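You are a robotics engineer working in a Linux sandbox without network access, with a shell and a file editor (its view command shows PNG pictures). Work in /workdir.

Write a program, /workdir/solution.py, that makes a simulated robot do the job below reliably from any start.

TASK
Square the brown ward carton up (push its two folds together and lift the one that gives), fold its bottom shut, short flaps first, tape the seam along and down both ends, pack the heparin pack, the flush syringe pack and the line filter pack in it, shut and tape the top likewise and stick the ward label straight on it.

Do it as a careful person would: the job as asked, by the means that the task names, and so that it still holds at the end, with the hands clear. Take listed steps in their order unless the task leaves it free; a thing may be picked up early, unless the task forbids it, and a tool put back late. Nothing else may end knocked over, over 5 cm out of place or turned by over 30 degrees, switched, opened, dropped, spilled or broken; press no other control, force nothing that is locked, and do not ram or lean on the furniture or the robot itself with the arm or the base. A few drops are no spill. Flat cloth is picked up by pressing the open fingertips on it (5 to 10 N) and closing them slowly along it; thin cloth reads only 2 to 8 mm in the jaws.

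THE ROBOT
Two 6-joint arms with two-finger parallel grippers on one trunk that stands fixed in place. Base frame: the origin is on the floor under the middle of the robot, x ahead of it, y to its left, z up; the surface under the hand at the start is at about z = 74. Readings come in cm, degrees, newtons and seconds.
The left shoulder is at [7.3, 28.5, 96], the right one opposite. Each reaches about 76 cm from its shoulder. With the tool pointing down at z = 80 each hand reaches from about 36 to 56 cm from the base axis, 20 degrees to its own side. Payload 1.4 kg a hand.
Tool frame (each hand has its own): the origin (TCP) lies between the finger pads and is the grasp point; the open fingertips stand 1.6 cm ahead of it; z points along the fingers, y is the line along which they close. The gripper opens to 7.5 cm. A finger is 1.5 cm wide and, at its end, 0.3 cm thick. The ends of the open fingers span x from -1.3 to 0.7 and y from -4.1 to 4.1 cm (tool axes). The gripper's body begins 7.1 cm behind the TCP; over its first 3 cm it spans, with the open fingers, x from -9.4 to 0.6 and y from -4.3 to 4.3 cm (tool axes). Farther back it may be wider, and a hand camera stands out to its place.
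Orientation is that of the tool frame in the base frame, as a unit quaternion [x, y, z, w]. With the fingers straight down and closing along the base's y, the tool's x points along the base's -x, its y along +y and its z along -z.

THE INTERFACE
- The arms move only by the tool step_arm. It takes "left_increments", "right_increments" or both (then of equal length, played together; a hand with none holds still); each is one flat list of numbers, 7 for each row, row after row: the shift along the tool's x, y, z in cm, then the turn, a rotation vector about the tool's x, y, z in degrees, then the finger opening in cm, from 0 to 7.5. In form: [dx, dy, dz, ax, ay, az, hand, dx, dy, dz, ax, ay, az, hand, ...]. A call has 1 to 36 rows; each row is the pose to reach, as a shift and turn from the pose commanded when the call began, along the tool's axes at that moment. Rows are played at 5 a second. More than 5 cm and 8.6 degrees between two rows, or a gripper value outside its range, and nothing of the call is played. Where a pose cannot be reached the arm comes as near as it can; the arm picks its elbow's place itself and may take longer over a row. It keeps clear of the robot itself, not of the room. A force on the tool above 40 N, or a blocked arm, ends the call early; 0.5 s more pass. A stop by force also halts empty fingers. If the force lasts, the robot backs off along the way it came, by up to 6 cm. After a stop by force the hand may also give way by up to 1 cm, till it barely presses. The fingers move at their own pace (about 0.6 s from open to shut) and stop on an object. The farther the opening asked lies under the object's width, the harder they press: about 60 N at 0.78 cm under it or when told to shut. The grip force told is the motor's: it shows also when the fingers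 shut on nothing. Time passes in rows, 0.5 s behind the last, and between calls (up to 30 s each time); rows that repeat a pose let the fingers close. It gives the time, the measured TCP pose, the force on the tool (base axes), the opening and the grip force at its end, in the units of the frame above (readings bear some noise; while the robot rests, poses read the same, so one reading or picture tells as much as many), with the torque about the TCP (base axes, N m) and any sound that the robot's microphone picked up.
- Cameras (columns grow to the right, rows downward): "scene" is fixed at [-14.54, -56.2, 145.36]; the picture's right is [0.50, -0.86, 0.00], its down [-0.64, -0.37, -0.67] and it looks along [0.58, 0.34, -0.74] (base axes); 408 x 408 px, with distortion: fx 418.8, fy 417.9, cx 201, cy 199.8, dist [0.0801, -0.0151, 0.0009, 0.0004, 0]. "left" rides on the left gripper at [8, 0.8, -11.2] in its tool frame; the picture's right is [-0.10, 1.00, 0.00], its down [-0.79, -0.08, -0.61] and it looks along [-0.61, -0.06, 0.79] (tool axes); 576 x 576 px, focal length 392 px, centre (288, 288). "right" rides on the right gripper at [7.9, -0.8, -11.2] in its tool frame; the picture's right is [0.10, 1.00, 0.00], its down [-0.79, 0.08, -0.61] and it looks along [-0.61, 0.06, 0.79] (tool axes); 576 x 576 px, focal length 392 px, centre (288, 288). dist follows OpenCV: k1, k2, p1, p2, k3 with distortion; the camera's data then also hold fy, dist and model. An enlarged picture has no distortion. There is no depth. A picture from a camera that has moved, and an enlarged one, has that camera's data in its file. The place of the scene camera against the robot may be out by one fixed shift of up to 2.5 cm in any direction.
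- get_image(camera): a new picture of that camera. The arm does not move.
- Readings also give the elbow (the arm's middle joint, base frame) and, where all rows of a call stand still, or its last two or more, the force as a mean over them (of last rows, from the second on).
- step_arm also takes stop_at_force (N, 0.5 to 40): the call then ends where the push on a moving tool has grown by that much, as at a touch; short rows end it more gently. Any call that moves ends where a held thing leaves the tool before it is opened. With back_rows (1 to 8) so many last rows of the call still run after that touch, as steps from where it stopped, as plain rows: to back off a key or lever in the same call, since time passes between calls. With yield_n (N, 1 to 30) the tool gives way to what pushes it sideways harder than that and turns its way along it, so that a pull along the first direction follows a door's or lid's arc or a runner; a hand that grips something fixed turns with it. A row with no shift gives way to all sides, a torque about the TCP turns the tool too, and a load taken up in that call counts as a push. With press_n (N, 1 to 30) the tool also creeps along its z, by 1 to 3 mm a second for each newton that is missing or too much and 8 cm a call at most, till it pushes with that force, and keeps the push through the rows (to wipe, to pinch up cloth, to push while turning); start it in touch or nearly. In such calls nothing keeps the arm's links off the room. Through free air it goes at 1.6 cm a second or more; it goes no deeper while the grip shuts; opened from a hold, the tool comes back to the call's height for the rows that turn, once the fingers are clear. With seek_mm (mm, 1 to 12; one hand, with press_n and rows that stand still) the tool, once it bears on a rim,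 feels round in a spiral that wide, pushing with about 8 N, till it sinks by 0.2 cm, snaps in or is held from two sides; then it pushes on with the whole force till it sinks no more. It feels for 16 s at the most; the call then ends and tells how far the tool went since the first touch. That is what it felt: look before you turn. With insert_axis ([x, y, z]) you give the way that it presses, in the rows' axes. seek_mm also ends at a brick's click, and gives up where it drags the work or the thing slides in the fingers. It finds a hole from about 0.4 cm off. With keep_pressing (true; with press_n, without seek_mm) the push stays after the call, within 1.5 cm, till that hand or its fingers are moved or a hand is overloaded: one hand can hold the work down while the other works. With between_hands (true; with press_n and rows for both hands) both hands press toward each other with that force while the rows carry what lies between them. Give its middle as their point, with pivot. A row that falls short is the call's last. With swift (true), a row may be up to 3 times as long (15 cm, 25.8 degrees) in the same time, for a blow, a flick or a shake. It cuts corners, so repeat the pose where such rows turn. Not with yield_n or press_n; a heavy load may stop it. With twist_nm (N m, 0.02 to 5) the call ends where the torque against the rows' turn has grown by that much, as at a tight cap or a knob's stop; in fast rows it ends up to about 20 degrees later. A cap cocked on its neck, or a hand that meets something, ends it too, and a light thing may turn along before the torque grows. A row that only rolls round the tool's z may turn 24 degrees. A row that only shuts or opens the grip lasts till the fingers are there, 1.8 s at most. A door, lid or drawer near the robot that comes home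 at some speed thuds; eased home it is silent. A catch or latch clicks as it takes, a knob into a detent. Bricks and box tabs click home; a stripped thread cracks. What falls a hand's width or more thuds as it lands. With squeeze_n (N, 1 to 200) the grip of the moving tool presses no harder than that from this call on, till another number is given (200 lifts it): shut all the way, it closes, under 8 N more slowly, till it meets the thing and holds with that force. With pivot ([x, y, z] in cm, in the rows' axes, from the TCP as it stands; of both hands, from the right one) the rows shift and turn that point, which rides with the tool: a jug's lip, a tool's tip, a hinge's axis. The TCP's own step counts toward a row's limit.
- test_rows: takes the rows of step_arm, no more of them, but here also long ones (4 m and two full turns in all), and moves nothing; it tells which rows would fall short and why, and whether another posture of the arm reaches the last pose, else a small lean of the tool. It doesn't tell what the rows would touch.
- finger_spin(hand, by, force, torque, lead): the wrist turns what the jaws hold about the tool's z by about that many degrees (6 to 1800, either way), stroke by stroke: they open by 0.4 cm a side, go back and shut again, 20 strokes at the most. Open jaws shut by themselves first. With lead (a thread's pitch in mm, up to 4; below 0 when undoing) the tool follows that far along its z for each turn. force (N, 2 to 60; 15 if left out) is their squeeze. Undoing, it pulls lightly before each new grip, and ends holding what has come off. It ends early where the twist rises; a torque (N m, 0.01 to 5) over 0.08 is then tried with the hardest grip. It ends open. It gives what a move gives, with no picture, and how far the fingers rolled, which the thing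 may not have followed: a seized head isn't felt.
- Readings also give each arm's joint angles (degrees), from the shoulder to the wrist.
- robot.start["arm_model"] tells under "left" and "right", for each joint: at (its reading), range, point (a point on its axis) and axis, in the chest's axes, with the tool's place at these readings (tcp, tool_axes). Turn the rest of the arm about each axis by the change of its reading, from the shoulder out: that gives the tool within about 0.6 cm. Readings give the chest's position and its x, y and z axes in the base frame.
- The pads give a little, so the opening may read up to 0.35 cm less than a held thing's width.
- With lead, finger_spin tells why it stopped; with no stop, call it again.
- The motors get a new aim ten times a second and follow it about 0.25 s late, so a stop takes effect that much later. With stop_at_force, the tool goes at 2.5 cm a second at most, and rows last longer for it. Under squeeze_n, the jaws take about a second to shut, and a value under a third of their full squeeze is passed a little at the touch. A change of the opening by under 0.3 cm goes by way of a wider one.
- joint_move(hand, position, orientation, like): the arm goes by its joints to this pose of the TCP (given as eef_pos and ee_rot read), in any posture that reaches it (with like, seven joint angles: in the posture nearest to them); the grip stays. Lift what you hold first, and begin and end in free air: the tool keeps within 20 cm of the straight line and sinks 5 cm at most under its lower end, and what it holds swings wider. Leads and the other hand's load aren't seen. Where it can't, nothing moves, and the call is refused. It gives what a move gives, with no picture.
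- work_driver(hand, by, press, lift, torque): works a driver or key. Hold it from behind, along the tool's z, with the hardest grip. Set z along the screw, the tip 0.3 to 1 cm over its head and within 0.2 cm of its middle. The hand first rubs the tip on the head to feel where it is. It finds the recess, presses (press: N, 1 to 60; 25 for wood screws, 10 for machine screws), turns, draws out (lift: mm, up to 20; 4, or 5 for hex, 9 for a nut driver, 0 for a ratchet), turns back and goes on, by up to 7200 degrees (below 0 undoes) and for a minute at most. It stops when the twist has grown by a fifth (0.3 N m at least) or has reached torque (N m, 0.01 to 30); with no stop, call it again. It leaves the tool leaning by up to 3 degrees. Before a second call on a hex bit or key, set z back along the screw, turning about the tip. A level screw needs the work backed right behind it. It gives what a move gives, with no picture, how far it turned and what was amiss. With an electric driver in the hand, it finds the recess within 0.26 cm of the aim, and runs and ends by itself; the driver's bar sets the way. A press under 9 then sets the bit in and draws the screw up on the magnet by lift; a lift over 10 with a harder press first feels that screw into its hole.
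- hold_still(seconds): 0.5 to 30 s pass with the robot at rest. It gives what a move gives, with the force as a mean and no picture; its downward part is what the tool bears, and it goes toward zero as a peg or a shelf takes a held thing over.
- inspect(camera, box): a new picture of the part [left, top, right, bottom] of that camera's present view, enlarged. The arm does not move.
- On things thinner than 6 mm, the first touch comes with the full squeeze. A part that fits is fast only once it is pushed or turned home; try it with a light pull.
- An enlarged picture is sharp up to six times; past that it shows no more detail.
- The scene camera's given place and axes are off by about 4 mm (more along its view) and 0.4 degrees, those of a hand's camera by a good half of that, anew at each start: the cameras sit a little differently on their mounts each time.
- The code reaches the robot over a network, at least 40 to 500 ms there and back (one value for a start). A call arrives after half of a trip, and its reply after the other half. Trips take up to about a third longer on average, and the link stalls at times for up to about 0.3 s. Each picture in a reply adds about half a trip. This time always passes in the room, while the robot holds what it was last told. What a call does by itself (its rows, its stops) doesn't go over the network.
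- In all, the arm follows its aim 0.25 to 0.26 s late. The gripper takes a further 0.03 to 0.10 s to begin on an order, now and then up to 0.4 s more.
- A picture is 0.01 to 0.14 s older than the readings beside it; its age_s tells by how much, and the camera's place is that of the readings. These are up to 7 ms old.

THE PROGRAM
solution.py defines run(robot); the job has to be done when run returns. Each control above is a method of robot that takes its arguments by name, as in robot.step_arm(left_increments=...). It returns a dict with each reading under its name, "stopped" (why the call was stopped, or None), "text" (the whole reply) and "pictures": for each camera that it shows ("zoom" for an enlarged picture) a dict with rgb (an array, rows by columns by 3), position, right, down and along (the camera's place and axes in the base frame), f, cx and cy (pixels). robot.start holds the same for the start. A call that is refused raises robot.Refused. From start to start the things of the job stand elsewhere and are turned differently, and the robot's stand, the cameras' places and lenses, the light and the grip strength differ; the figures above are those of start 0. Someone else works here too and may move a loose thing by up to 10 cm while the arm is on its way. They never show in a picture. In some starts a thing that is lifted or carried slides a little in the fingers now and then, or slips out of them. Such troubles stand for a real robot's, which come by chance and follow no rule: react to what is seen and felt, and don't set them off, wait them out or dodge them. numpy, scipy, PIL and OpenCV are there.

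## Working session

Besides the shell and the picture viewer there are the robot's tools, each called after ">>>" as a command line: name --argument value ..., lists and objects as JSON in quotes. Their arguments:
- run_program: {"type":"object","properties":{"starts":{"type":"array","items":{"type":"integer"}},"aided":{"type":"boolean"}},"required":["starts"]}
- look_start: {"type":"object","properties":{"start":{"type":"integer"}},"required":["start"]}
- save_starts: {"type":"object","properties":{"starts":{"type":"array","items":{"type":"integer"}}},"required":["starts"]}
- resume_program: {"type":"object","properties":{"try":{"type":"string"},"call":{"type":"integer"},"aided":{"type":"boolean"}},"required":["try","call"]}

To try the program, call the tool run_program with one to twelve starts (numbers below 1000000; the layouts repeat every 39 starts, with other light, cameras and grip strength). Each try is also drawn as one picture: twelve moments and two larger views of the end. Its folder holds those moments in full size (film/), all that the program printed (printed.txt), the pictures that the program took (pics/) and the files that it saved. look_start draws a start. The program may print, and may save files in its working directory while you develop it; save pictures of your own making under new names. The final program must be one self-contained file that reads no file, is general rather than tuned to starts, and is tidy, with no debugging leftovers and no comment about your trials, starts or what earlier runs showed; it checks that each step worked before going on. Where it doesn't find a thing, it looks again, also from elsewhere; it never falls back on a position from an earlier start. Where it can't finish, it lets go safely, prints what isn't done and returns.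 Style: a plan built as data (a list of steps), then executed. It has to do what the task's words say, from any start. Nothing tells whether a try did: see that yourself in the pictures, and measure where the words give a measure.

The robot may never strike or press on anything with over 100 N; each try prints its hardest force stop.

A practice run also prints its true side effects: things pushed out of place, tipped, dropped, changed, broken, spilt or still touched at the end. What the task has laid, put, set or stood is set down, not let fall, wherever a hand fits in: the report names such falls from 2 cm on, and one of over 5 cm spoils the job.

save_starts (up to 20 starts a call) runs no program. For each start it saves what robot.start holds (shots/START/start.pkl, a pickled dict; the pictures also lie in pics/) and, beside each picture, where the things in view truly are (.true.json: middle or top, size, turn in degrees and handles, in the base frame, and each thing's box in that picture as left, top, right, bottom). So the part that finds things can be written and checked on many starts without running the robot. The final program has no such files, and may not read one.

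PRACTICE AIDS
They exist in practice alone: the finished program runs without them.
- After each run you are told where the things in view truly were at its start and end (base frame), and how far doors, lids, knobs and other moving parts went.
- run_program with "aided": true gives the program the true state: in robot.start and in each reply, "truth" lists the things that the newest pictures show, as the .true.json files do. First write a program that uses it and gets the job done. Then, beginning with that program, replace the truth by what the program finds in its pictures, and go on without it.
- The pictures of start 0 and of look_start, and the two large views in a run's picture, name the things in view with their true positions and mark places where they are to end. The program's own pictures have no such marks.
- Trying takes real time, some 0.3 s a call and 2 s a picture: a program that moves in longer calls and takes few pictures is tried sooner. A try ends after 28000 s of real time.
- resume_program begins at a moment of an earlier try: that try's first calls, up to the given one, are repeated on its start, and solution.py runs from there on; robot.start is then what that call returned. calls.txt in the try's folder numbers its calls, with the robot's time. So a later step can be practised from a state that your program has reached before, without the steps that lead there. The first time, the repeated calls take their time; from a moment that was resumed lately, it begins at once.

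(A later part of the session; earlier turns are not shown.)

```bash
cd /workdir; cat src/h_square.py src/i_fold.py
```

```text
# ---------------------------------------------------------------- making room, and squaring the carton up

BODY = Box(Pose(Z * 2), (25, 19, 4)).balls()
FOOTPRINT = np.vstack([BODY, [(x, 9.5 * cos(a), 12.5 + 9.5 * sin(a), 3) for x in (-9, -3, 3, 9) for a in range(0, 360, 30)]])
WORK_ROOM = np.array([(-16, 0, 8, 4), (-18, 0, 15, 6), (-18, 0, 22, 6), (17, 0, 7, 4), (20, 0, 13, 6)], float)
TURN_ROOM = np.array([(-17, 0, 11, 5), (-24, 7, 14, 7), (20, 0, 13, 6)], float)
DWELL = 24  # rows for which a fold is held, so that it springs back less
LOWER_TIP = np.array([-0.3, -OPEN / 2, 1.6])
HOOK = axes(heading(-98, -48), x=heading(-8))


def hooking(flat, y, z):
    """The open left hand with its lower fingertip at the short bottom flap of the flat carton."""
    return flat @ placing(np.array([7, y, z]), HOOK, LOWER_TIP)


def on_flap(bend):
    """The left hand on that flap, seen from the flap's wall: x along the wall from its crease, y toward the flap, z outward."""
    return Pose([3.5, 5.3, 0], turn(X * bend)) @ Pose([0, 6.5, 0], axes(heading(-98), x=X))


ALOFT = placing(np.array([44, -6, 107.0]), turn(Z * 50) @ turn(X * 10), on_flap(25).p)


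def rolled(angle):
    return ALOFT @ Pose(ZERO, turn(Y * angle)) @ on_flap(np.interp(angle, (0, 90), (25, 12)))


def standing(site):
    """The left hand on the flap of the carton that stands at this site."""
    return site @ Pose([11, -7.5, 12.6], np.column_stack([Y, Z, X])) @ on_flap(26)


class Squarer(Slider):
    def packs_near(self, balls, margin=1.0):
        packs = [name for name in PACKS if name in self.places]
        return [name for name in packs if Obstacles({name: self.things[name + ' 0']}).nearest(balls)[0] < margin]

    def choose_sites(self):
        """Where the carton is to stand for taping, and where for being turned over and packed: in good reach and clear of what stays."""
        fixed, gun = Obstacles(self.things, ('pack', 'flat carton', 'gun')), Obstacles({key: self.things[key] for key in self.things if 'gun' in key})
        gauge = self.gauge('left', 2, ('pack', 'flat carton', 'gun', 'arm'))

        def cost(place, body, ends, farthest):
            frame = foot(place)
            body, ends = carried(frame, body), carried(frame, ends)
            room = min(fixed.nearest(body)[0] - 1, fixed.nearest(ends)[0], gun.nearest(body)[0] - 1, self.desk.margin(body[:, :3]).min() + 2)
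            left, right = np.hypot(*(frame.at(X * 11) - shoulder('left'))[:2]), np.hypot(*(frame.p - shoulder('right'))[:2])
            return (max(0, 2 - room) * 2 + max(0, left - farthest) * 0.8 + max(0, 34 - right) * 0.8 + max(0, right - 38) * 0.6
                    + len(self.packs_near(body)) * 0.15)

        def for_taping(place):
            return cost(place, BODY, WORK_ROOM, 53.5) + np.hypot(place[0] - 41, place[1] + 24) * 0.1 + abs(place[2] - 124) * 0.15

        def for_turning(place):
            return cost(place, FOOTPRINT, TURN_ROOM, 57) + np.hypot(*(place - self.site)[:2]) * 0.1 + abs(place[2] - 108) * 0.05

        def for_twisting(place):
            carton = Carton([*place, 0, 0, 0, 0, 0], ON_BOTTOM)
            _, last, grips = PINCHES['outer']
            room = max(gauge([carton.flap('outer', fold) @ grip for fold in (last, 50, 0)])[0] for _, grip in grips)
            return for_turning(place) + max(0, 1.5 - room) * 3

        spots = list(product(np.arange(32, 49, 1.5), np.arange(-36, -5, 1.5)))
        self.site = min((np.r_[spot, yaw] for spot in spots for yaw in (120, 124, 128)), key=for_taping)
        self.turn_site = min(sorted((np.r_[spot, yaw] for spot in spots for yaw in (90, 96, 102, 108, 114)), key=for_turning)[:80], key=for_twisting)
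        print('   sites', self.site, self.turn_site, round(for_taping(self.site), 1), round(for_turning(self.turn_site), 1), round(for_twisting(self.turn_site), 1))  #dev

    def claim(self):
        """Balls that fill what the carton needs at its sites."""
        return np.vstack([carried(foot(self.site), BODY), carried(foot(self.turn_site), np.vstack([FOOTPRINT, TURN_ROOM]))])

    def hook_keys(self, flat):
        return [hooking(flat, 14.1, 1), hooking(flat, 8.2, 3.5), hooking(flat, 15, 9)]

    def choose_bench(self, chosen):
        """Where the flat carton has to lie for the left hand to get at its flap: where it is, else as chosen before, else anew."""
        here = self.places['flat carton']
        gauge = self.gauge('left', OPEN, ('pack', 'flat carton', 'table', 'arm'))
        if gauge(self.hook_keys(foot(here)))[0] > 0.9:
            return here
        if chosen is not None and np.hypot(*(chosen - here)[:2]) > 3:
            return chosen
        fixed, best = Obstacles(self.things, ('pack', 'flat carton')), (np.inf, None)
        for shift in sorted(product(range(-10, 19, 2), range(-20, 21, 2), range(-64, 33, 8)), key=lambda s: np.hypot(s[0], s[1]) + abs(s[2]) * 0.4):
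            cost, flat = (np.hypot(*shift[:2]) + abs(shift[2]) * 0.4) * 0.1, foot(here + shift)
            if cost > best[0]:
                break
            room = min(gauge(self.hook_keys(flat), 1)[0], self.desk.margin(flat.p) - 8)
            if room > 1:
                balls = carried(flat, BALLS['flat carton'])
                room = min(room, fixed.nearest(balls)[0] + 1)
                best = min(best, (cost + max(0, 2.2 - room) * 2 + 0.5 * len(self.packs_near(balls)), tuple(here + shift)))
        if best[1] is None:
            raise Trouble('there is no place to square the carton')
        return np.array(best[1])

    def make_room(self):
        self.choose_sites()
        chosen = None
        for _ in range(7):
            chosen = self.choose_bench(chosen)
            here, bench = foot(self.places['flat carton']), foot(chosen)
            frames = [here.toward(bench, share) for share in np.linspace(0, 1, 12)]
            moving = max(here.gap(bench)) > 0.1
            zones = [self.claim()] + [arm_balls('left', pose, OPEN) for pose in self.hook_keys(bench)]
            zones += [carried(frame, BALLS['flat carton']) for frame in frames[5::2] if moving]
            print('   bench', bench.p[:2], round(bench.yaw), moving)  #dev
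            if self.clear_packs(np.vstack(zones)):
                continue
            if not moving:
                return
            self.slide('flat carton', frames, 8)
        raise Trouble('the flat carton does not slide to where it can be squared')

    def clear_packs(self, zone):
        """Slides the packs out of the zone, and to where they can be fetched once the carton stands. True, if any had to move."""
        carton = Carton([*self.turn_site, 0, 0, 0, 0, 0], ON_BOTTOM).boxes()

        def fit(name):
            def accept(frame, slack):
                return (Obstacles({name: parts_of(name, frame)[0][1]}).nearest(zone)[0] > 0.8 + 1.7 * slack
                        and self.slide_choice(name, [frame], extra=carton)[2] > 0.6 + 0.8 * slack)
            return accept

        amiss = [name for name in PACKS if not fit(name)(foot(self.places[name]), 0)]
        for name in sorted(amiss, key=lambda name: -self.desk.frame.local(self.middle(name))[1]):
            self.shift_until(name, fit(name))
        return bool(amiss)

    def pin(self):
        """Finds the flat carton anew and pins it down with the right hand. Returns its frame and the right hand's pose."""
        for _ in range(3):
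            self.rest('right')
            self.arrive('left', hooking(foot(self.places['flat carton']), 17, 8), OPEN)
            if self.locate('flat carton', 'left', self.look('left')) < 1.5:
                break
            self.make_room()
        flat = foot(self.places['flat carton'])
        self.travel('left', hooking(flat, 16, 7), OPEN)
        ways = postures('right', flat.p, range(-45, 46, 15), (50, 60, 70, 80), pitch=80) + postures('right', flat.p, (0,), (90,), range(-90, 91, 30))
        choices = [(cost + abs(x - 7) * 0.1 + abs(y + 2) * 0.1, placing(flat.at(x, y, 0.9), R, TIP)) for x in (7, 3, -1) for y in (-2, -5) for cost, R in ways]
        hands = np.vstack([arm_balls('left', pose, OPEN) for pose in self.hook_keys(flat)])
        pin = self.choose('right', choices, lambda pose: [pose + Z * 0.5, pose + Z * 4], opening=OPEN, skip=('flat carton', 'table'), other=hands, enough=1.6)
        self.arrive('right', pin + Z * 4, OPEN)
        self.move('right', pin + Z, pushing('right', pin, -Z * 16), speed=1)
        print('   pin', flat.local(pin.at(TIP)))  #dev
        return flat, pin

    def nudge_flap(self, flat, height):
        """Presses the fingertip against the flap's edge and carries it up, so that it stays a little raised. False, if it met no edge."""
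        def on_edge(bend, force):
            pose = hooking(flat, 5.3 + 7.1 * cos(bend), height + 7.1 * sin(bend))
            return pushing('left', pose, flat.R @ turn(X * bend) @ [0, -force, min(3, bend / 6)], LOWER_TIP)

        for y in (13.9, 13.2):
            self.move('left', hooking(flat, y, height), speed=0.6)
            self.settle('left', within=0.05)
        self.move('left', hooking(flat, 12.3, height), on_edge(0, 3), speed=0.4)
        tip = flat.local(self.pose('left').at(LOWER_TIP))
        truth('edge', round(height, 2), tip)  #dev
        met = tip[1] > 12
        if met:
            self.move('left', *[on_edge(bend, 5 - bend / 16) for bend in range(4, 41, 6)], speed=0.5)
            peek(self, 'nudged', flat.local(self.pose('left').at(LOWER_TIP)))  #dev
        self.move('left', hooking(flat, 15, self.command['left'].at(LOWER_TIP)[2] - TABLE + 0.5), speed=1)
        return met

    def pinch_flap(self, flat, floor):
        """Hooks the raised flap up and shuts the fingers on it. Returns their opening."""
        self.move('left', hooking(flat, 14.2, floor + 1.3), speed=1.5)
        self.settle('left', tries=1)
        self.move('left', *[hooking(flat, 5.3 + r * cos(a), floor + 1.3 + r * sin(a)) for a, r in ((0, 6.4), (15, 5.6), (30, 4.8), (42, 3.9))], speed=0.5)
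        start = self.command['left']
        self.play({'left': [(start @ Pose(Y * -3.6 * k / 8), OPEN * (1 - k / 8)) for k in range(1, 9)]}, squeeze_n=20)
        width = self.grip('left', 0)
        peek(self, 'pinched', round(width, 2))  #dev
        return width

    def take_flap(self):
        """The right hand pins the carton while the left one feels for the upper flap's edge, from above, and pinches that flap."""
        heights = list(np.arange(1.0, 0.2, -0.12))
        while heights:
            flat, pin = self.pin()
            self.move('left', hooking(flat, 14.2, 1.2), speed=2)
            self.settle('left', tries=1)
            floor = -self.touch('left', hooking(flat, 14.2, 0), -Z, LOWER_TIP)
            self.move('left', hooking(flat, 14.2, floor + 1.5))
            print('   floor', round(floor, 2))  #dev
            while heights and not self.nudge_flap(flat, floor + heights.pop(0)):
                pass
            held = 0.1 < self.pinch_flap(flat, floor) < 0.52
            if not held:
                self.move('left', self.command['left'], self.command['left'] @ Pose(Z * -7), opening=3, speed=1.5, rows=3)
            self.move('right', pin + Z * 3, pin + Z * 7)
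            if held:
                return
        raise Trouble('the flap of the flat carton could not be pinched')

    def square(self):
        flat = foot(self.places['flat carton'])
        self.rest('right')
        self.put('flat carton', None)
        under = max(0, 19 - flat.at(-18.5, 12.6, 0)[0])
        lifted = self.command['left'].turned(flat.R[:, 1] * -14, flat.at(X * -18.5)) + flat.R[:, 0] * min(12, under / cos(flat.yaw))
        self.move('left', self.command['left'].turned(flat.R[:, 1] * -14, flat.at(X * -18.5)), lifted, lifted + Z * 8, speed=1.5, spin=3)
        self.move('left', rolled(0), speed=2, spin=4)
        peek(self, 'aloft', ALOFT.at(7.5, 0, 0), ALOFT.at(-11, 0, 0))  #dev
        stop = placing(ALOFT.at(-18, 3, 0), pointing(30, 50), TIP)
        self.travel('right', stop + Z * 6, 0)
        self.move('right', stop, speed=1.5)
        for angles in ((20, 45, 70, 90), (147,) * DWELL, (75,)):
            self.move('left', *map(rolled, angles), spin=5)
            peek(self, 'rolled', angles[-1])  #dev
        self.move('right', stop + Z * 4, post('right', -30, 28, 110, 52))
        self.rest('right')
        site = foot(self.site) @ level(0, 3, 0, -9)
        over = standing(site) + (Z * 6 + site.R[:, 0] * 4)
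        self.move('left', rolled(75).toward(over, 0.5) + Z * 4, over, speed=2, spin=5)
        peek(self, 'hanging', site.at(11, 0, 12.6), site.at(-11, 0, 12.6))  #dev
        self.move('left', standing(site) + Z * 1.5, standing(site) - Z * 0.3, speed=1)
        peek(self, 'down')  #dev
        self.play({'left': [(self.command['left'], opening) for opening in (1, 1, 1.6, 1.6, 2.5, 2.5, 4, 4)]})
        self.move('left', self.command['left'] @ Pose(Z * -6))
        self.stand(Carton([*self.site, -6, -22, 0, 0, 0], ON_FLAPS))
        self.find_carton()


# ---------------------------------------------------------------- folding flaps

FOLD_RADIUS, SPRING_BACK, BEND = 5.6, 0.59, 108
CREASE_MOMENT, TWIST_FORCE, BEND_FORCE = 0.02, 8, 6


class Folder(Squarer):
    def twist(self, wall):
        """Pinches a flap and turns it about its hinge while pressing down: a push would only shove the light carton along."""
        (hand, last, grips), carton = PINCHES[wall], self.carton
        first, axis = carton.folds[wall], -carton.hinge(wall).R[:, 1]

        def keys(grip):
            return [carton.flap(wall) @ grip @ Pose(Z * -6)] + [carton.flap(wall, fold) @ grip for fold in np.linspace(first, last, 4)]

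        self.rest(OTHER[hand])
        grip = self.choose(hand, grips, keys, opening=0.5, skip=('carton' if hand == 'left' else wall + ' flap',), enough=1.5)
        self.arrive(hand, keys(grip)[0], 4)
        self.move(hand, keys(grip)[1], speed=1.5)
        if 0.1 < self.grip(hand, 0) < 0.6:
            peek(self, 'pinched', wall, grip.p, grip.R[:, 2])  #dev
            path = []
            for fold in np.linspace(first, last, 22):
                moment = max(0, CREASE_MOMENT * WALLS[wall][2] * ramp(fold - first, 0, 35) - TWIST_FORCE * grip.p[2] * sin(fold) / 100)
                path.append(pushing(hand, carton.flap(wall, fold) @ grip, -Z * TWIST_FORCE, ZERO, axis * moment))
            self.move(hand, *path, *path[-1:] * DWELL)
            x, _, z = carton.hinge(wall).local(self.pose(hand).p)
            peek(self, 'twisted', round(bearing([z, -x])))  #dev
            self.stand(carton.folded(**{wall: SPRING_BACK * min(bearing([z, -x]), last)}))
            self.move(hand, self.carton.flap(wall) @ grip, rows=8)
        self.grip(hand, 2.5)
        self.move(hand, self.command[hand] @ Pose(Z * -6), speed=2)
        self.find_carton(carton)

    def back_up(self, hand, wall):
        """Sets the shut fingertips against a wall, so that the carton cannot slide that way. Returns the way back."""
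        hinge = self.carton.hinge(wall)
        choices = [(cost * 0.4 + R[:, 2] @ hinge.R[:, 0] * 2, placing(hinge.at(0.5, 0, -1.8), R, TIP))
                   for cost, R in postures(hand, hinge.p, range(-60, 61, 15), range(25, 96, 10), range(-90, 91, 30))]
        out = hinge.R[:, 0] * 3
        pose = self.choose(hand, choices, lambda pose: [pose + out * 0.4, pose + out], opening=0, enough=1, other=resting(OTHER[hand]))
        print('   backs', hinge.R.T @ pose.R[:, 2], hinge.R.T @ pose.R[:, 0])  #dev
        self.rest(OTHER[hand])
        self.arrive(hand, pose + out, 0)
        self.move(hand, pose, speed=1)
        return pose + out

    def lean_on(self, hand, wall, way, folds, at, dwell=0):
        """Leads a fingertip along the way that a short flap takes through these angles, and presses on the flap as it goes."""
        first = self.carton.folds[wall]
        forces = np.interp(folds, (first, first + 20, max(80, first + 21), max(115, first + 22)), (0, BEND_FORCE, BEND_FORCE, 2.5))
        path = [pushing(hand, pose, self.carton.flap(wall, fold).R[:, 0] * -force, at) for pose, fold, force in zip(way, folds, forces)]
        self.move(hand, *path, *path[-1:] * (2 + dwell))

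    def bend(self, wall):
        """The left hand's shut fingertips press the near flap down while the right ones back the carton up."""
        carton, hinge, first = self.carton, self.carton.hinge(wall), self.carton.folds[wall]
        folds = np.linspace(first - 20, BEND, 26)

        def poses(choice, folds):
            return [placing(carton.flap(wall, fold).at(0.4, choice[0], FOLD_RADIUS), choice[1], TIP) for fold in folds]

        backing = self.back_up('right', 'far')
        choices = [(cost * 0.4 + abs(R[:, 2] @ hinge.R[:, 0] + 0.6) * 2 + abs(along) * 0.4, (along, R)) for along in (0, -2, 2)
                   for cost, R in postures('left', hinge.p, range(-60, 61, 15), range(25, 96, 10), range(-90, 91, 30))]
        choice = self.choose('left', choices, lambda choice: poses(choice, folds[::5]), opening=0, skip=(wall + ' flap',), enough=1.5)
        self.arrive('left', *poses(choice, [first - 32]), 0)
        self.lean_on('left', wall, poses(choice, folds), folds, TIP, DWELL)
        peek(self, 'bent', wall, choice[0], hinge.local(self.pose('left').at(TIP)))  #dev
        self.stand(carton.folded(**{wall: SPRING_BACK * BEND}))
        self.move('left', *poses(choice, np.linspace(BEND, 50, 8)), *[pose + Z * 3 for pose in poses(choice, [50])])
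        self.move('right', backing)
        self.find_carton(*[carton.folded(**{wall: fold}) for fold in np.arange(first, 50, 12)])

    def crease(self, wall, last):
        """The open right hand comes down astride a short wall, one finger on the flap, and squeezes the flap toward the wall."""
        carton, hinge, first, s = self.carton, self.carton.hinge(wall), self.carton.folds[wall], 1 if wall == 'far' else -1
        folds, inner = np.linspace(min(first, 70) - 20, 122, 26), TIP + Y * s * (OPEN / 2 + 0.15)

        def poses(choice, folds):
            leans = np.interp(folds, (30, 110), choice[1:])
            return [placing(carton.flap(wall, fold).at(0.2, choice[0] * s, np.interp(fold, (90, 122), (5.2, 5.8))),
                            hinge.R @ axes([0, s * sin(lean), -cos(lean)], y=-X * s), inner) for fold, lean in zip(folds, leans)]

        backing = self.back_up('left', 'near') if first < 50 else self.rest('left')
        choices = [(abs(high - low) * 0.01 + abs(along) * 0.2, (along, high, low)) for along in np.arange(-4.5, 0.1, 0.5) for high in (0, 10, 20, 30) for low in (-4, 0, 4, 8, 12)]
        choice = self.choose('right', choices, lambda choice: poses(choice, folds[::5]), opening=OPEN, skip=(wall,), enough=1.2)
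        way = poses(choice, folds)
        print('   crease', choice, self.gauge('right', OPEN, (wall,))(way))  #dev
        self.arrive('right', *poses(choice, [folds[0] - 10]), OPEN)
        self.lean_on('right', wall, way, folds, inner)
        depth = -hinge.local(self.pose('right').at(inner))[2]
        peek(self, 'astride', hinge.local(self.pose('right').at(inner)))  #dev
        gap = CARD + np.clip(depth, 2, 4) * np.tan(np.radians(180 - last))
        way[-1] += hinge.R[:, 0] * (CARD / 2 - gap / 2 - hinge.local(way[-1].p)[0])
        self.move('right', way[-1])
        insist(self.play, {'right': [(way[-1], gap)] * DWELL}, squeeze_n=20)
        reached = min(last, 180 - bearing([min(depth, 4), self.width('right') - CARD])) * (depth > 2)
        done = reached > 128
        peek(self, 'creased', wall, round(gap, 2), self.width('right'), self.reading.get('right_finger_force'))  #dev
        insist(self.play, {'right': [(way[-1], opening) for opening in np.linspace(gap + 0.5, OPEN, 8)]})
        insist(self.move, 'right', *poses(choice, np.linspace(115, 40, 8)), speed=1.2)
        if backing:
            self.move('left', backing)
        self.stand(carton.folded(**{wall: SPRING_BACK * reached if done else 60}))
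        self.find_carton(*[carton.folded(**{wall: fold}) for fold in np.arange(min(first, 49), 50, 12) if not done])
        # The long flaps hide a short one that is folded this far, so what the fingers felt counts.
        self.stand(self.carton.folded(**{wall: SPRING_BACK * reached if done else min(self.carton.folds[wall], 60)}))

    def work_flap(self, wall, least, action, *arguments):
        """Repeats an action until the flap rests folded by at least this angle."""
        for _ in range(4):
            if self.carton.folds[wall] < least:
                action(wall, *arguments)
        if self.carton.folds[wall] < least:
            raise Trouble('the %s flap does not fold' % wall)

    def fold_short_flaps(self, crease):
        for wall in ('far', 'near'):
            self.work_flap(wall, 15, self.twist)
        self.work_flap('far', 72, self.crease, crease)
        self.work_flap('near', 52, self.bend)
        self.work_flap('near', 72, self.crease, crease)

    def fold_long_flaps(self):
        for wall in ('outer', 'inner'):
            self.work_flap(wall, 38, self.twist)

    def hold_down(self, hand, spots, pitch, force, **options):
        """A hand's shut fingertips press on the carton, at one of these spots. Returns their pose."""
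        frame = self.carton.frame
        choices = [(cost + 0.15 * k, placing(frame.at(spot), R, TIP)) for k, spot in enumerate(spots)
                   for cost, R in postures(hand, frame.p, np.arange(-60, 31, 10) * SIDE[hand], range(20, 71, 10), range(-90, 91, 30), pitch)]
        pose = self.choose(hand, choices, lambda pose: [pose + Z * 1.2], opening=0, enough=1.5, **options)
        print('   hold', frame.local(pose.at(TIP)), frame.R.T @ pose.R[:, 2], self.gauge(hand, 0, **options)([pose + Z * 1.2]))  #dev
        self.travel(hand, pose + Z * 2.5 - pose.R[:, 2] * 1.5, 0)
        self.settle(hand, tries=1)
        self.move(hand, pose + Z * 0.5, pushing(hand, pose, force), speed=0.8)
        return pose

    def let_go(self, hand, pose):
        self.move(hand, pose + Z, pose + Z * 2.5 - pose.R[:, 2] * 3, speed=1.2)
```

```bash
cd /workdir; cat src/j_tape.py src/k_turn.py src/l_pack.py
```

```text
# ---------------------------------------------------------------- the tape gun

GUN, GUN_WEIGHT, HANDLE = 'tape gun', 4.9, 2.2
ROLLER, GUN_MIDDLE = np.array([14.15, -5, 2.9]), np.array([2.5, -0.5, 2.9])
# The gun lies nose away, but is worked with the hand the other way round: so it is first turned on the table.
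TURNING_GRIPS = [(abs(lean) * 0.02 + abs(x + 7) * 0.1, Pose([x, -1.75, 2.9], turn(Y * lean) @ axes(-Z, x=-X)))
                 for x in (-6, -7.5, -9) for lean in (-24, -12, 0, 10, 20)]
WORKING_GRIP = Pose([-5, -1.75, 2.9], axes(heading(0, -65), x=X))
# The roller's way in the carton's frame: x, z, the nose's tilt, and the push along x and z.
TAPE_START = [(-14.2, -5.1, 90, 0, 0), (-12.4, -4.8, 90, 3, 1), (-12.4, -4.6, 90, 7, 1), (-12.4, -3.6, 90, 7, 1)]
TAPE_ON = [(-12.4, -2, 90, 6, 1), (-12.4, 0.2, 90, 5, 1), (-12.05, 1.2, 86, 4, -2), (-11.2, 1.6, 82, 2, -5), (-8, 1.6, 70, 2, -7),
           (-4, 1.6, 70, 2, -7), (0.5, 1.6, 70, 2, -7)]
TAPE_OFF = [(3.5, 1.6, 65, 2, -7), (7, 1.6, 55, 2, -7), (10.5, 1.6, 45, 2, -7), (13.4, 1, 37, 2, 0), (13, -1, 33, 0.5, -1.5),
            (12.3, -1.3, 33, -4.5, -1.5), (12.3, -3, 33, -6, -2), (12.3, -4.6, 33, -6, -2), (12.3, -4.7, 33, -7, -2)]
TAPE_CUT = [(13.2, -4.8, 45, 0, 0), (13.5, -4.8, 60, 0, 0), (15.3, -4.8, 75, 0, 0), (18, -5.5, 82, 0, 0), (20.5, -6, 85, 0, 0), (23, -6.5, 85, 0, 0)]


class Taper(Folder):
    held = dropped = None

    def grip_keys(self, frame, grip):
        return [frame @ grip + Z * 0.4, frame @ grip @ Pose(Z * -7)]

    def hover(self, name, grip, opening):
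        """Brings the right hand before a grip and looks at the thing from there. False, if it has been moved."""
        self.arrive('right', self.grip_keys(foot(self.places[name]), grip)[1], opening)
        return self.locate(name, 'right', self.look('right')) < 2.5

    def take(self, name, grip, opening, width, lift, squeeze=200):
        """Shuts the right hand on a thing and lifts it a little. False, if it holds nothing of that width."""
        goal = foot(self.places[name]) @ grip
        if max(np.divide(self.command['right'].gap(goal @ Pose(Z * -7)), (3, 20))) > 1:
            self.arrive('right', goal @ Pose(Z * -7), opening)
        self.move('right', goal @ Pose(Z * -3.5), opening=opening, speed=2)
        self.settle('right', tries=1)
        self.move('right', goal, speed=1.2)
        more = self.grip('right', 0, squeeze) - width
        print('   take', name, round(more, 2))  #dev
        if not -0.7 < more < 0.4 + 3 * abs(grip.R[2, 1]):
            self.grip('right', opening)
            self.move('right', goal @ Pose(Z * -7), speed=2)
            return False
        self.held, self.lying, self.held_width = name, self.places[name], width
        self.hold, self.load['right'] = grip, carried(grip.inverse(), BALLS[name])
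        self.put(name, None)
        self.move('right', goal + Z * lift, speed=1.2)
        self.keep_hold()
        return True

    def holds(self):
        return self.width('right') > self.held_width - 1.3

    def keep_hold(self):
        if not self.holds():
            raise Slip('the %s has slipped from the fingers' % self.held)

    def release(self):
        self.held, self.load['right'] = None, EMPTY

    def lay(self, name, place, opening):
        goal = foot(place) @ self.hold
        if max(self.command['right'].gap(goal)) > 2:
            self.travel('right', goal + Z * 5)
        self.move('right', goal + Z, goal, speed=0.8)
        self.grip('right', opening)
        self.release()
        self.put(name, place)
        self.move('right', goal @ Pose(Z * -7), speed=2)

    def turning_grip(self, *frames):
        _, grip, room, _ = self.best('right', TURNING_GRIPS, lambda grip: [pose for frame in frames for pose in self.grip_keys(frame, grip)],
                                     opening=5, skip=(GUN, 'table', 'arm'))
        return grip, room

    def turning_way(self, place):
        """The grip and the frames by which the gun is best swung round to this place, and the room that they leave."""
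        fixed, start, best = Obstacles(self.things, (GUN,)), foot(self.places[GUN]), (-99, None, None)
        for detour in sorted(product(range(-6, 7, 3), range(-6, 10, 3), [0]), key=np.linalg.norm):
            frames = [start.toward(foot(place), share) + np.multiply(detour, sin(180 * share) ** 0.5) for share in np.arange(0, 1, 0.125)] + [foot(place)]
            room = min(fixed.nearest(carried(frame, BALLS[GUN]))[0] for frame in frames) + 1
            if room > best[0] and best[0] < 1.5:
                grip, hand_room = self.turning_grip(*frames[::2])
                best = max(best, (min(room, hand_room), grip, frames), key=lambda way: way[0])
        return best

    def turn_gun(self, place):
        for _ in range(4):
            room, grip, frames = self.turning_way(place)
            if room < -0.5:
                raise Trouble('there is no room to turn the tape gun')
            if self.hover(GUN, grip, 5) and self.take(GUN, grip, 5, HANDLE, 0.7):
                self.move('right', *[frame @ grip + Z * 0.7 for frame in frames[1:]], speed=1.5, spin=4)
                self.lay(GUN, place, 5)
                if self.locate(GUN, 'right', self.look('right')) < 2:
                    return
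        raise Trouble('the tape gun could not be turned')

    def stage_gun(self):
        """Lays the gun where the working grip can be taken, out of the carton's way."""
        self.gun_home = self.places[GUN]
        self.shift_until(GUN, lambda frame, slack: self.turning_grip(frame)[1] > 0.4 + 0.8 * slack, force=9)
        self.gun_start = self.places[GUN]
        fixed, gauge = Obstacles(self.things, (GUN,)), self.gauge('right', 4.5, (GUN, 'table', 'arm'))
        zone, places = self.claim(), []
        for shift in product(range(-10, 17, 2), range(-10, 17, 2), range(-10, 121, 10)):
            frame = foot(self.gun_start + shift)
            room = gauge(self.grip_keys(frame, WORKING_GRIP), 0.5)[0]
            if room > 0.5:
                balls = carried(frame, BALLS[GUN])
                room = min(room, fixed.nearest(balls)[0], between(balls, zone) + 1, self.desk.margin(frame.at(HUB)) - 4,
                           Obstacles(TRUNK).nearest(balls + [0, 0, 4, 0])[0], 2)
                places += [(np.hypot(*shift[:2]) * 0.05 + abs(shift[2]) * 0.005 - room, shift)] * int(room > 0.3)
        self.gun_stage = next((self.gun_start + shift for _, shift in sorted(places)[:40]
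                               if not any(shift) or self.turning_way(self.gun_start + shift)[0] > 0), None)
        if self.gun_stage is None:
            raise Trouble('there is no place to lay the tape gun ready')
        print('   stage', self.gun_home.round(), self.gun_start.round(), self.gun_stage.round())  #dev
        if any(self.gun_stage != self.gun_start):
            self.turn_gun(self.gun_stage)

    def return_gun(self):
        self.rest('left')
        self.locate(GUN, 'right')
        if np.linalg.norm((self.places[GUN] - self.gun_start) / (1, 1, 5)) > 2.5:
            self.turn_gun(self.gun_start)
        for _ in range(3):
            if np.hypot(*(self.places[GUN] - self.gun_home)[:2]) < 2.5:
                return
            here = foot(self.places[GUN])
            self.slide(GUN, [here.toward(foot(self.gun_home), share) for share in np.linspace(0, 1, 8)], 9)
        raise Trouble('the tape gun does not slide back to its place')

    def upright(self, x, z, tilt, y=0):
        """The right hand's pose for the roller at this place in the carton's frame."""
        R = np.column_stack([heading(180, -tilt), heading(180, 90 - tilt), Y])
        return self.carton.frame @ placing(np.array([x, y, z]), R, ROLLER) @ self.hold

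    def bearing_on(self, pose, force):
        """The command that carries the gun at this pose and presses its roller on with this force."""
        roller, middle, lift = self.hold.local(ROLLER), self.hold.local(GUN_MIDDLE), Z * GUN_WEIGHT
        return pushing('right', pose, force + lift, roller, cross(pose.R @ (middle - roller), lift) * 0.01)

    def check_gun(self):
        """The left hand looks how the gun lies in the right one, and where that puts it against the carton. True, if it is fit to work."""
        views = self.watch('left', self.carton.frame.at(0, 0, 7), 42, 35, OPEN)
        tool, height = self.pose('right'), self.carton.height

        def hold(values):
            return Pose(self.hold.p + values[:3], turn(values[3:]) @ self.hold.R)

        def gun(values):
            return [('tape', box) for colour, box in parts_of(GUN, tool @ hold(values).inverse()) if colour != 'red']

        cover, spread = Cover(views, ['tape']), np.array([1.2, 0.4, 1, 1.5, 6, 1.5])
        _, start = climb(lambda values: cover.sums(gun(values))[0] - 5 * ((values / spread) ** 2).sum(), np.zeros(6), spread, 3)
        fit = Fit(views, lambda values: gun(values[:6]) + Carton(values[6:], height).parts(), np.r_[np.zeros(6), self.carton.values],
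                  np.r_[spread, 0.5, 0.5, 1.5, 1.5, 5, 5, 5, 5], self.calibration, start=np.r_[start, self.carton.values])
        count, match = agreement(views, gun(fit.values[:6]), self.screens())
        print('   gun in hand', start, fit.values[:6], fit.doubt[:6], count, round(match, 2), (fit.values[6:] - self.carton.values)[:3], gun_miss(self, tool @ hold(fit.values[:6]).inverse(), fit.values[6:]))  #dev
        if count < 15 or match < 0.5 or abs(fit.values[4]) > 14:
            return False
        self.learn(fit)
        self.hold = (tool @ hold(fit.values[:6]).inverse()).inverse() @ self.pose('right')
        self.stand(Carton(fit.values[6:], height))
        return True

    def fetch_gun(self):
        for _ in range(4):
            self.rest('left')
            self.locate(GUN, 'right')
            if self.gauge('right', 4.5, (GUN, 'table'))(self.grip_keys(foot(self.places[GUN]), WORKING_GRIP))[0] < 0.2:
                self.turn_gun(self.gun_stage)
            if self.take(GUN, WORKING_GRIP, 4.5, HANDLE, 4):
                self.travel('right', self.bearing_on(self.upright(-4, 9.5, 65), ZERO))
                self.keep_hold()
                if self.check_gun():
                    return
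                self.lay(GUN, self.gun_stage, 4.5)
        raise Trouble('the tape gun could not be taken')

    def shut_flaps(self):
        """The open left hand comes down on both long flaps and follows them till they lie flat. Returns its pose there."""
        frame = self.carton.frame

        def astride(fold):
            pose = frame @ placing(np.array([6.5, 0, 0.4 + FOLD_RADIUS * cos(fold) + 0.3 * sin(fold)]), pointing(180, 45), TIP)
            return pose, min(OPEN, 2 * (FLAP - FOLD_RADIUS * sin(fold) + 0.3 * cos(fold)))

        self.arrive('left', astride(25)[0] + Z * 2, OPEN)
        self.play({'left': [(pushing('left', astride(fold)[0], -Z * 20 * ramp(fold, 35, 70)), astride(fold)[1]) for fold in (25, *range(30, 91, 4), 90)]})
        peek(self, 'shut', frame.local(self.pose('left').at(TIP)))  #dev
        if frame.local(self.pose('left').at(TIP))[2] > 1.8:
            raise Trouble('the long flaps do not shut')
        self.stand(self.carton.folded(**dict.fromkeys(WALLS, 90)))
        return astride(90)[0]

    def roll(self, way, drift):
        """Leads the roller along the way, taking out how it drifts wherever it does not press. Returns the tape's sounds."""
        frame, sounds = self.carton.frame, []
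        for x, z, tilt, push_x, push_z in way:
            force = np.array([push_x, 0, push_z])
            text = self.move('right', self.bearing_on(self.upright(x + drift[0], z + drift[2], tilt, drift[1]), frame.R @ force), speed=0.5, spin=3, rows=3)
            miss = [x, 0, z] - frame.local(self.pose('right').at(self.hold.local(ROLLER)))
            drift += 0.6 * miss * (abs(force) < 3) * (force.any() or x < 0 or Y)
            sounds += re.findall(r'\b(?:rip|snap)\b', text)
            print(f' {x},{z}:', *miss.round(1), *re.findall(r'\b(?:rip|snap)\b', text), end=';')  #dev
            if way is TAPE_CUT and 'snap' in sounds:
                break
        return sounds

    def run_gun(self):
        """Lays one strip from the far wall over the seam to the near wall. True, if it took at the start and ran on unbroken."""
        self.travel('right', self.bearing_on(self.upright(-16, -3, 90), ZERO))
        astride, drift = self.shut_flaps(), np.zeros(3)
        start, sounds = self.roll(TAPE_START, drift), self.roll(TAPE_ON, drift)
        peek(self, 'half')  #dev
        ahead = [self.upright(*step[:3]) for step in TAPE_OFF + TAPE_CUT]
        gun = {'gun %d %d' % (i, k): box for i, pose in enumerate(ahead) for k, (_, box) in enumerate(parts_of(GUN, pose @ self.hold.inverse()))}
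        self.move('left', astride + Z * 1.5, astride + (Z * 2 + self.carton.frame.R[:, 0] * 4), speed=1)
        holder = self.hold_down('left', [(x, -5.7, 0.6) for x in (3, 6, 0, -3)], 45, self.carton.frame.R @ [2, 0, -22], skip=('flap',),
                                other=np.vstack([arm_balls('right', pose, 2) for pose in ahead]), extra=gun)
        sounds += self.roll(TAPE_OFF[:-2], drift)
        self.roll(TAPE_OFF[-2:], drift)
        peek(self, 'down')  #dev
        self.roll(TAPE_CUT, drift)
        self.move('right', self.bearing_on(self.upright(21, -4, 85), ZERO), speed=1)
        self.let_go('left', holder)
        self.move('right', *[self.bearing_on(self.upright(*step), ZERO) for step in ((19, 4, 88, 4), (8, 7, 88, 7))], speed=2)
        self.rest('left')
        self.lay(GUN, self.gun_stage, 4.5)
        return start[-1:] == ['rip'] and 'snap' not in sounds

    def taped(self, views, points):
        """Which of the points on the carton's middle plane show tape: a deeper orange than the card on both sides."""
        frame, marks = self.carton.frame, np.zeros(len(points), bool)
        for view in views:
            pixels = view.project(frame.at(points[:, None] + np.outer((-5.2, -0.6, 0.6, 5.2), Y)))
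            orange = sample(view.orange, pixels)
            marks |= (sample(view.open, pixels).min(axis=1) > 0.9) & (orange[:, 1:3].min(axis=1) - orange[:, ::3].min(axis=1) > 0.25)
        return marks

    def tape_lies(self):
        """Whether the pictures show the flaps shut, and tape all along the seam and well down the near wall."""
        views = self.find_carton(self.carton.folded(inner=50, outer=50), loose=0)
        frame = self.carton.frame
        along = self.taped(views, np.outer(np.arange(-10, 10.1), X) + Z * 0.6)
        views = self.watch('left', frame.at(9, 0, -2), 28, facing=frame.R[:, 0])
        self.stand(Carton(self.fit_carton(views, self.carton, 0).values, self.carton.height))
        down = self.taped(views, X * 11.2 - np.outer(np.arange(0.5, 10, 0.5), Z))
        print('   tape', *(''.join('.#'[int(k)] for k in marks) for marks in (along, down)))  #dev
        return min(self.carton.folds['inner'], self.carton.folds['outer']) > 80 and along.mean() > 0.9 and down[1:6].all()

    def tape(self):
        for last in (False, True):
            self.straighten('site')
            self.fetch_gun()
            unbroken = self.run_gun()
            if self.tape_lies() and (unbroken or last):
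                return
        raise Trouble('the tape does not lie along the seam and down the ends')


# ---------------------------------------------------------------- carrying the carton between both hands

SECTION = np.array([(0, y, z) for y in (-7.7, 7.7) for z in (5.6, -12.8)])
CLAMP_FORCE, CLAMP_OPENING = 7, {'left': 5, 'right': 0}


def axle(place, roll, lift=0):
    """A level frame in the middle of the carton, when that is rolled by this angle from standing on its flaps."""
    return foot(place) + Z * (lift - (SECTION @ turn(X * roll).T)[:, 2].min())


def on_end(hand, frame, R, roll, out):
    """A hand at its end wall. The left one turns the carton with two fingertips; the right one is only a pivot."""
    if hand == 'left':
        return frame @ placing(X * (11.2 + out), turn(X * roll) @ R, np.array([-1, 0, 1.6]))
    return frame @ placing(X * -(11.2 + out), R, TIP)


class Carrier(Taper):
    def carry(self, start, goal, first, last):
        """Clamps the carton by its end walls and carries it from start to goal, while rolling it from the first to the last angle."""
        shares = np.linspace(0, 1, 31 if first != last else 16)
        keys = [(axle(start + (goal - start) * share, first + (last - first) * share, np.interp(share, (0, 0.14, 0.86, 1), (0, 1.5, 1.5, 0))),
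                 (last - first) * (share - 0.5)) for share in shares]
        ways = {'left': [(abs(pitch - 33) * 0.03 + abs(roll) * 0.01, turn(X * roll) @ pointing(180, pitch))
                         for pitch in (25, 33, 41) for roll in range(-45, 46, 15)],
                'right': [((1 - pointing(azimuth, pitch)[0, 2]) * 3 + abs(roll) * 0.003, pointing(azimuth, pitch, roll))
                          for azimuth in range(-72, 1, 6) for pitch in range(10, 61, 10) for roll in range(-100, 101, 20)]}

        def poses(hand, R, keys, out):
            return [on_end(hand, frame, R, roll, out) for frame, roll in keys]

        chosen = {}
        for hand in SIDE:
            sweep = {'sweep': Drum(keys[len(keys) // 2][0] @ Pose(ZERO, turn(Y * 90)), (30, 30, max(2, 20 - np.linalg.norm((goal - start) * [1.2, 1.2, 0.3]))))}
            chosen[hand] = self.choose(hand, ways[hand], lambda R: poses(hand, R, keys[::len(keys) // 2], 0) + poses(hand, R, keys[::len(keys) - 1], 3),
                                       opening=CLAMP_OPENING[hand], skip=('carton', 'arm'), extra=sweep, enough=1.2)
            print('   clamp', hand, chosen[hand][:, 2], chosen[hand][:, 0])  #dev
        for hand in SIDE:
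            self.travel(hand, *poses(hand, chosen[hand], keys[:1], 3), CLAMP_OPENING[hand])
        self.settle(*SIDE, tries=1)
        closing = [(2, 0), (1, 0), (0, 0), (0, 0.25), (0, 0.5), (0, 0.75), (0, 1)]
        script = [(keys[0], *step) for step in closing] + [(key, 0, 1) for key in keys] + [(keys[-1], *step) for step in closing[::-1] + [(3, 0)]]
        self.play({hand: [(pushing(hand, *poses(hand, chosen[hand], [key], out), key[0].R[:, 0] * -SIDE[hand] * CLAMP_FORCE * share), CLAMP_OPENING[hand])
                          for key, out, share in script] for hand in SIDE})
        peek(self, 'carried')  #dev

    def straighten(self, name):
        """Brings the carton to the site of this name, if it stands off it."""
        site = getattr(self, name)
        for _ in range(3):
            here, roll = self.carton.values[:3], 180 * (self.carton.height == ON_BOTTOM)
            if np.hypot(*(here - site)[:2]) < 2.5 and abs(here[2] - site[2]) < 4.5:
                return
            self.carry(here, site, roll, roll)
            self.stand(Carton([*site, *self.carton.values[3:]], self.carton.height))
            self.find_carton()
        raise Trouble('the carton does not stay at its site')

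    def turn_over(self):
        """Two quarter turns stand the carton on its taped bottom."""
        self.carry(self.carton.values[:3], self.turn_site, 0, 90)
        self.stand(None)
        self.things['carton'] = Drum(axle(self.turn_site, 90) @ Pose(ZERO, turn(Y * 90)), (27, 27, 22))
        self.carry(self.turn_site, self.turn_site, 90, 180)
        self.stand(Carton([*self.turn_site, 0, 0, 0, 0, 0], ON_BOTTOM))
        self.find_carton()


# ---------------------------------------------------------------- packing

FLOOR, PACK_SQUEEZE = 0.9, 25
# The hand's way down into the carton, in its frame: x (toward the camera), y, z, the hand's lean toward its camera and toward the robot, its turn.
OUTER_ROW = [(-0.8, -2, 15.5, 8, 14, 0), (-0.8, -2.4, 1, 8, 14, 0), (-2.4, -3.6, -2.8, 12, 15, 0), (-2.9, -4.2, -6.2, 12, 15, 0)]
INNER_ROW = [(-0.8, 0, 15.5, 8, 12, 0), (-0.8, 1, 1, 8, 2, 4), (-2.3, 2.7, -2.8, 12, 0, 6), (-2.7, 3, -6.6, 12, 0, 4)]
# For each pack: that way, and toward which end of the carton the camera stands out.
BERTHS = {'heparin pack': (OUTER_ROW, -1), 'flush syringe pack': (INNER_ROW, 1), 'line filter pack': (OUTER_ROW, 1)}
PACK_GRIPS = [(abs(lean - 12) * 0.02 + abs(cant) * 0.025, (end, lean, cant)) for end in (1, -1) for lean in (4, 12, 20) for cant in (-10, 0, 10)]


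def pack_grip(name, end, lean, cant):
    """A grip toward one end of a pack, with the hand leaning toward its camera and canted sideways."""
    length, _, height = PACKS[name][1]
    return Pose([min(length / 2 - 1.2, 7.9 - length / 2) * end, 0, height - 0.7], turn(Z * 90 * (1 - end)) @ turn(X * cant) @ turn(Y * lean) @ axes(-Z, x=X))


class Packer(Carrier):
    def choose_pack_site(self):
        """The carton is drawn in toward the right arm, which can then reach down into it, and the packs find room behind it."""
        fixed = Obstacles({**TRUNK, **self.things}, ('carton',))

        def cost(place):
            body = carried(foot(place), BODY)
            room = min(fixed.nearest(np.vstack([body, carried(foot(place), TURN_ROOM)]))[0], self.desk.margin(body[:, :3]).min() + 2)
            left, right = np.hypot(*(foot(place).at(X * 11) - shoulder('left'))[:2]), np.hypot(*(foot(place).p - shoulder('right'))[:2])
            return max(0, 1 - room) * 2 + max(0, left - 58) * 0.8 + abs(right - 30.5) * 0.3 + abs(place[2] - 100) * 0.05

        self.pack_site = min((self.turn_site + shift for shift in product(range(-10, 3), range(-8, 5), (-12, -6, 0, 6))), key=cost)
        print('   pack site', self.pack_site, round(cost(self.pack_site), 1))  #dev

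    def best_grip(self, name, frame):
        return self.best('right', PACK_GRIPS, lambda choice: self.grip_keys(frame, pack_grip(name, *choice)),
                         opening=OPEN, skip=(name, 'table'), other=resting('left'), apart=3, enough=1.5)[1:3]

    def fetch_pack(self, name):
        if name == self.dropped:
            self.locate(name, 'right')
        for _ in range(6):
            self.shift_until(name, lambda frame, slack: self.best_grip(name, frame)[1] > 0.5 + 0.7 * slack)
            self.rest('left')
            (end, lean, cant), _ = self.best_grip(name, foot(self.places[name]))
            grip = pack_grip(name, end, lean, cant)
            print('   grip', name, self.places[name], end, lean, cant, round(_, 1))  #dev
            if self.hover(name, grip, OPEN) and self.take(name, grip, OPEN, PACKS[name][1][1], 5, PACK_SQUEEZE):
                self.hold = pack_grip(name, 1, lean, 0)
                self.load['right'] = carried(self.hold.inverse(), BALLS[name])
                return
        raise Trouble('the %s could not be taken' % name)

    def way_in(self, name):
        keys, end = BERTHS[name]
        keys = [self.carton.frame @ Pose([x * end, y, z], turn(X * -cant) @ turn(Z * (90 * (1 - end) + yaw)) @ turn(Y * lean) @ axes(-Z, x=X))
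                for x, y, z, lean, cant, yaw in keys]
        return keys[:1] + [one.toward(two, (k + 1) / count) for one, two, count in zip(keys, keys[1:], (7, 3, 2)) for k in range(count)]

    def see_carton(self, name):
        """Fits the carton to what both hands see, the right one from over it. Returns how far it was from the expected place."""
        before, held = self.carton.values, parts_of(name, self.pose('right') @ self.hold.inverse())[0][1]
        views = self.look('right') + self.watch('left', self.carton.frame.at(0, 0, -1), 44, 55)
        fit = self.fit_carton([view.without([Box(held.pose, held.size + 3)]) for view in views], self.carton, 2)
        if fit.count > 50 and fit.match > 0.65:
            self.learn(fit)
            self.stand(Carton(fit.values, self.carton.height))
        else:
            self.find_carton()
        return np.linalg.norm((self.carton.values - before)[:3] / (1, 1, 5))

    def lower(self, name):
        """Takes the pack down into the carton step by step and lets it go there. False, if the hand was held up on the way."""
        way = self.way_in(name)
        way[-1] += Z * (TABLE + FLOOR - parts_of(name, way[-1] @ self.hold.inverse())[0][1].corners()[:, 2].min())
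        self.arrive('right', way[0])
        with suppress(Slip):
            for k, pose in enumerate(way):
                self.move('right', pose, speed=0.7)
                if k in (7, 10, 12): print(' ', self.carton.frame.R.T @ (self.pose('right').p - pose.p), end='')  #dev
                if self.pose('right').p[2] > pose.p[2] + 0.9:
                    self.move('right', *way[k::-1], speed=2)
                    return False
            self.grip('right', PACKS[name][1][1] + 1.2)
        self.release()
        self.move('right', self.command['right'] @ Pose(Z * -2.5), *way[max(0, k - 2)::-1], speed=2)
        return True

    def lies_packed(self, name):
        """Whether the carton shows something pale inside, away from the packs that went in before this one."""
        self.travel('right', self.way_in(name)[0])
        view, = self.look('right')
        spots = np.array([(x, y, -6.2) for x in np.arange(-9.5, 10) for y in np.arange(-6, 7)])
        for earlier in list(PACKS)[:list(PACKS).index(name)]:
            keys, end = BERTHS[earlier]
            middle = (keys[-1][0] - pack_grip(earlier, 1, 12, 0).p[0]) * end, keys[-1][1]
            spots = spots[(abs(spots[:, :2] - middle) > np.divide(PACKS[earlier][1][:2], 2) + 1).any(axis=1)]
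        pixels = view.project(self.carton.frame.at(spots))[None]
        area = (sample(view.colour['pale'] * view.open, pixels) > 0.5).sum()
        print('   packed', area, {k: (self.carton.frame.local(t['centre']).round(1), round(wrap(t['yaw'] - self.carton.frame.yaw, 180)), t['tilt']) for k, t in LOG['T'].items() if k == name})  #dev
        return area > 15

    def pack(self, name):
        if name == self.dropped and self.lies_packed(name):
            self.put(name, None)
            return
        self.straighten('pack_site')
        self.fetch_pack(name)
        for _ in range(3):
            self.arrive('right', self.way_in(name)[0])
            self.keep_hold()
            moved = self.see_carton(name)
            if np.linalg.norm((self.carton.values[:3] - self.pack_site) / (1, 1, 2)) > 6:
                raise Trouble('the carton has left its site')
            if moved < 2 and self.lower(name):
                break
        else:
            raise Trouble('the %s does not go down into the carton' % name)
        if not self.lies_packed(name):
            self.put(name, (*self.carton.values[:2], 0))
            self.dropped = name
            raise Trouble('the %s is not to be seen in the carton' % name)
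```

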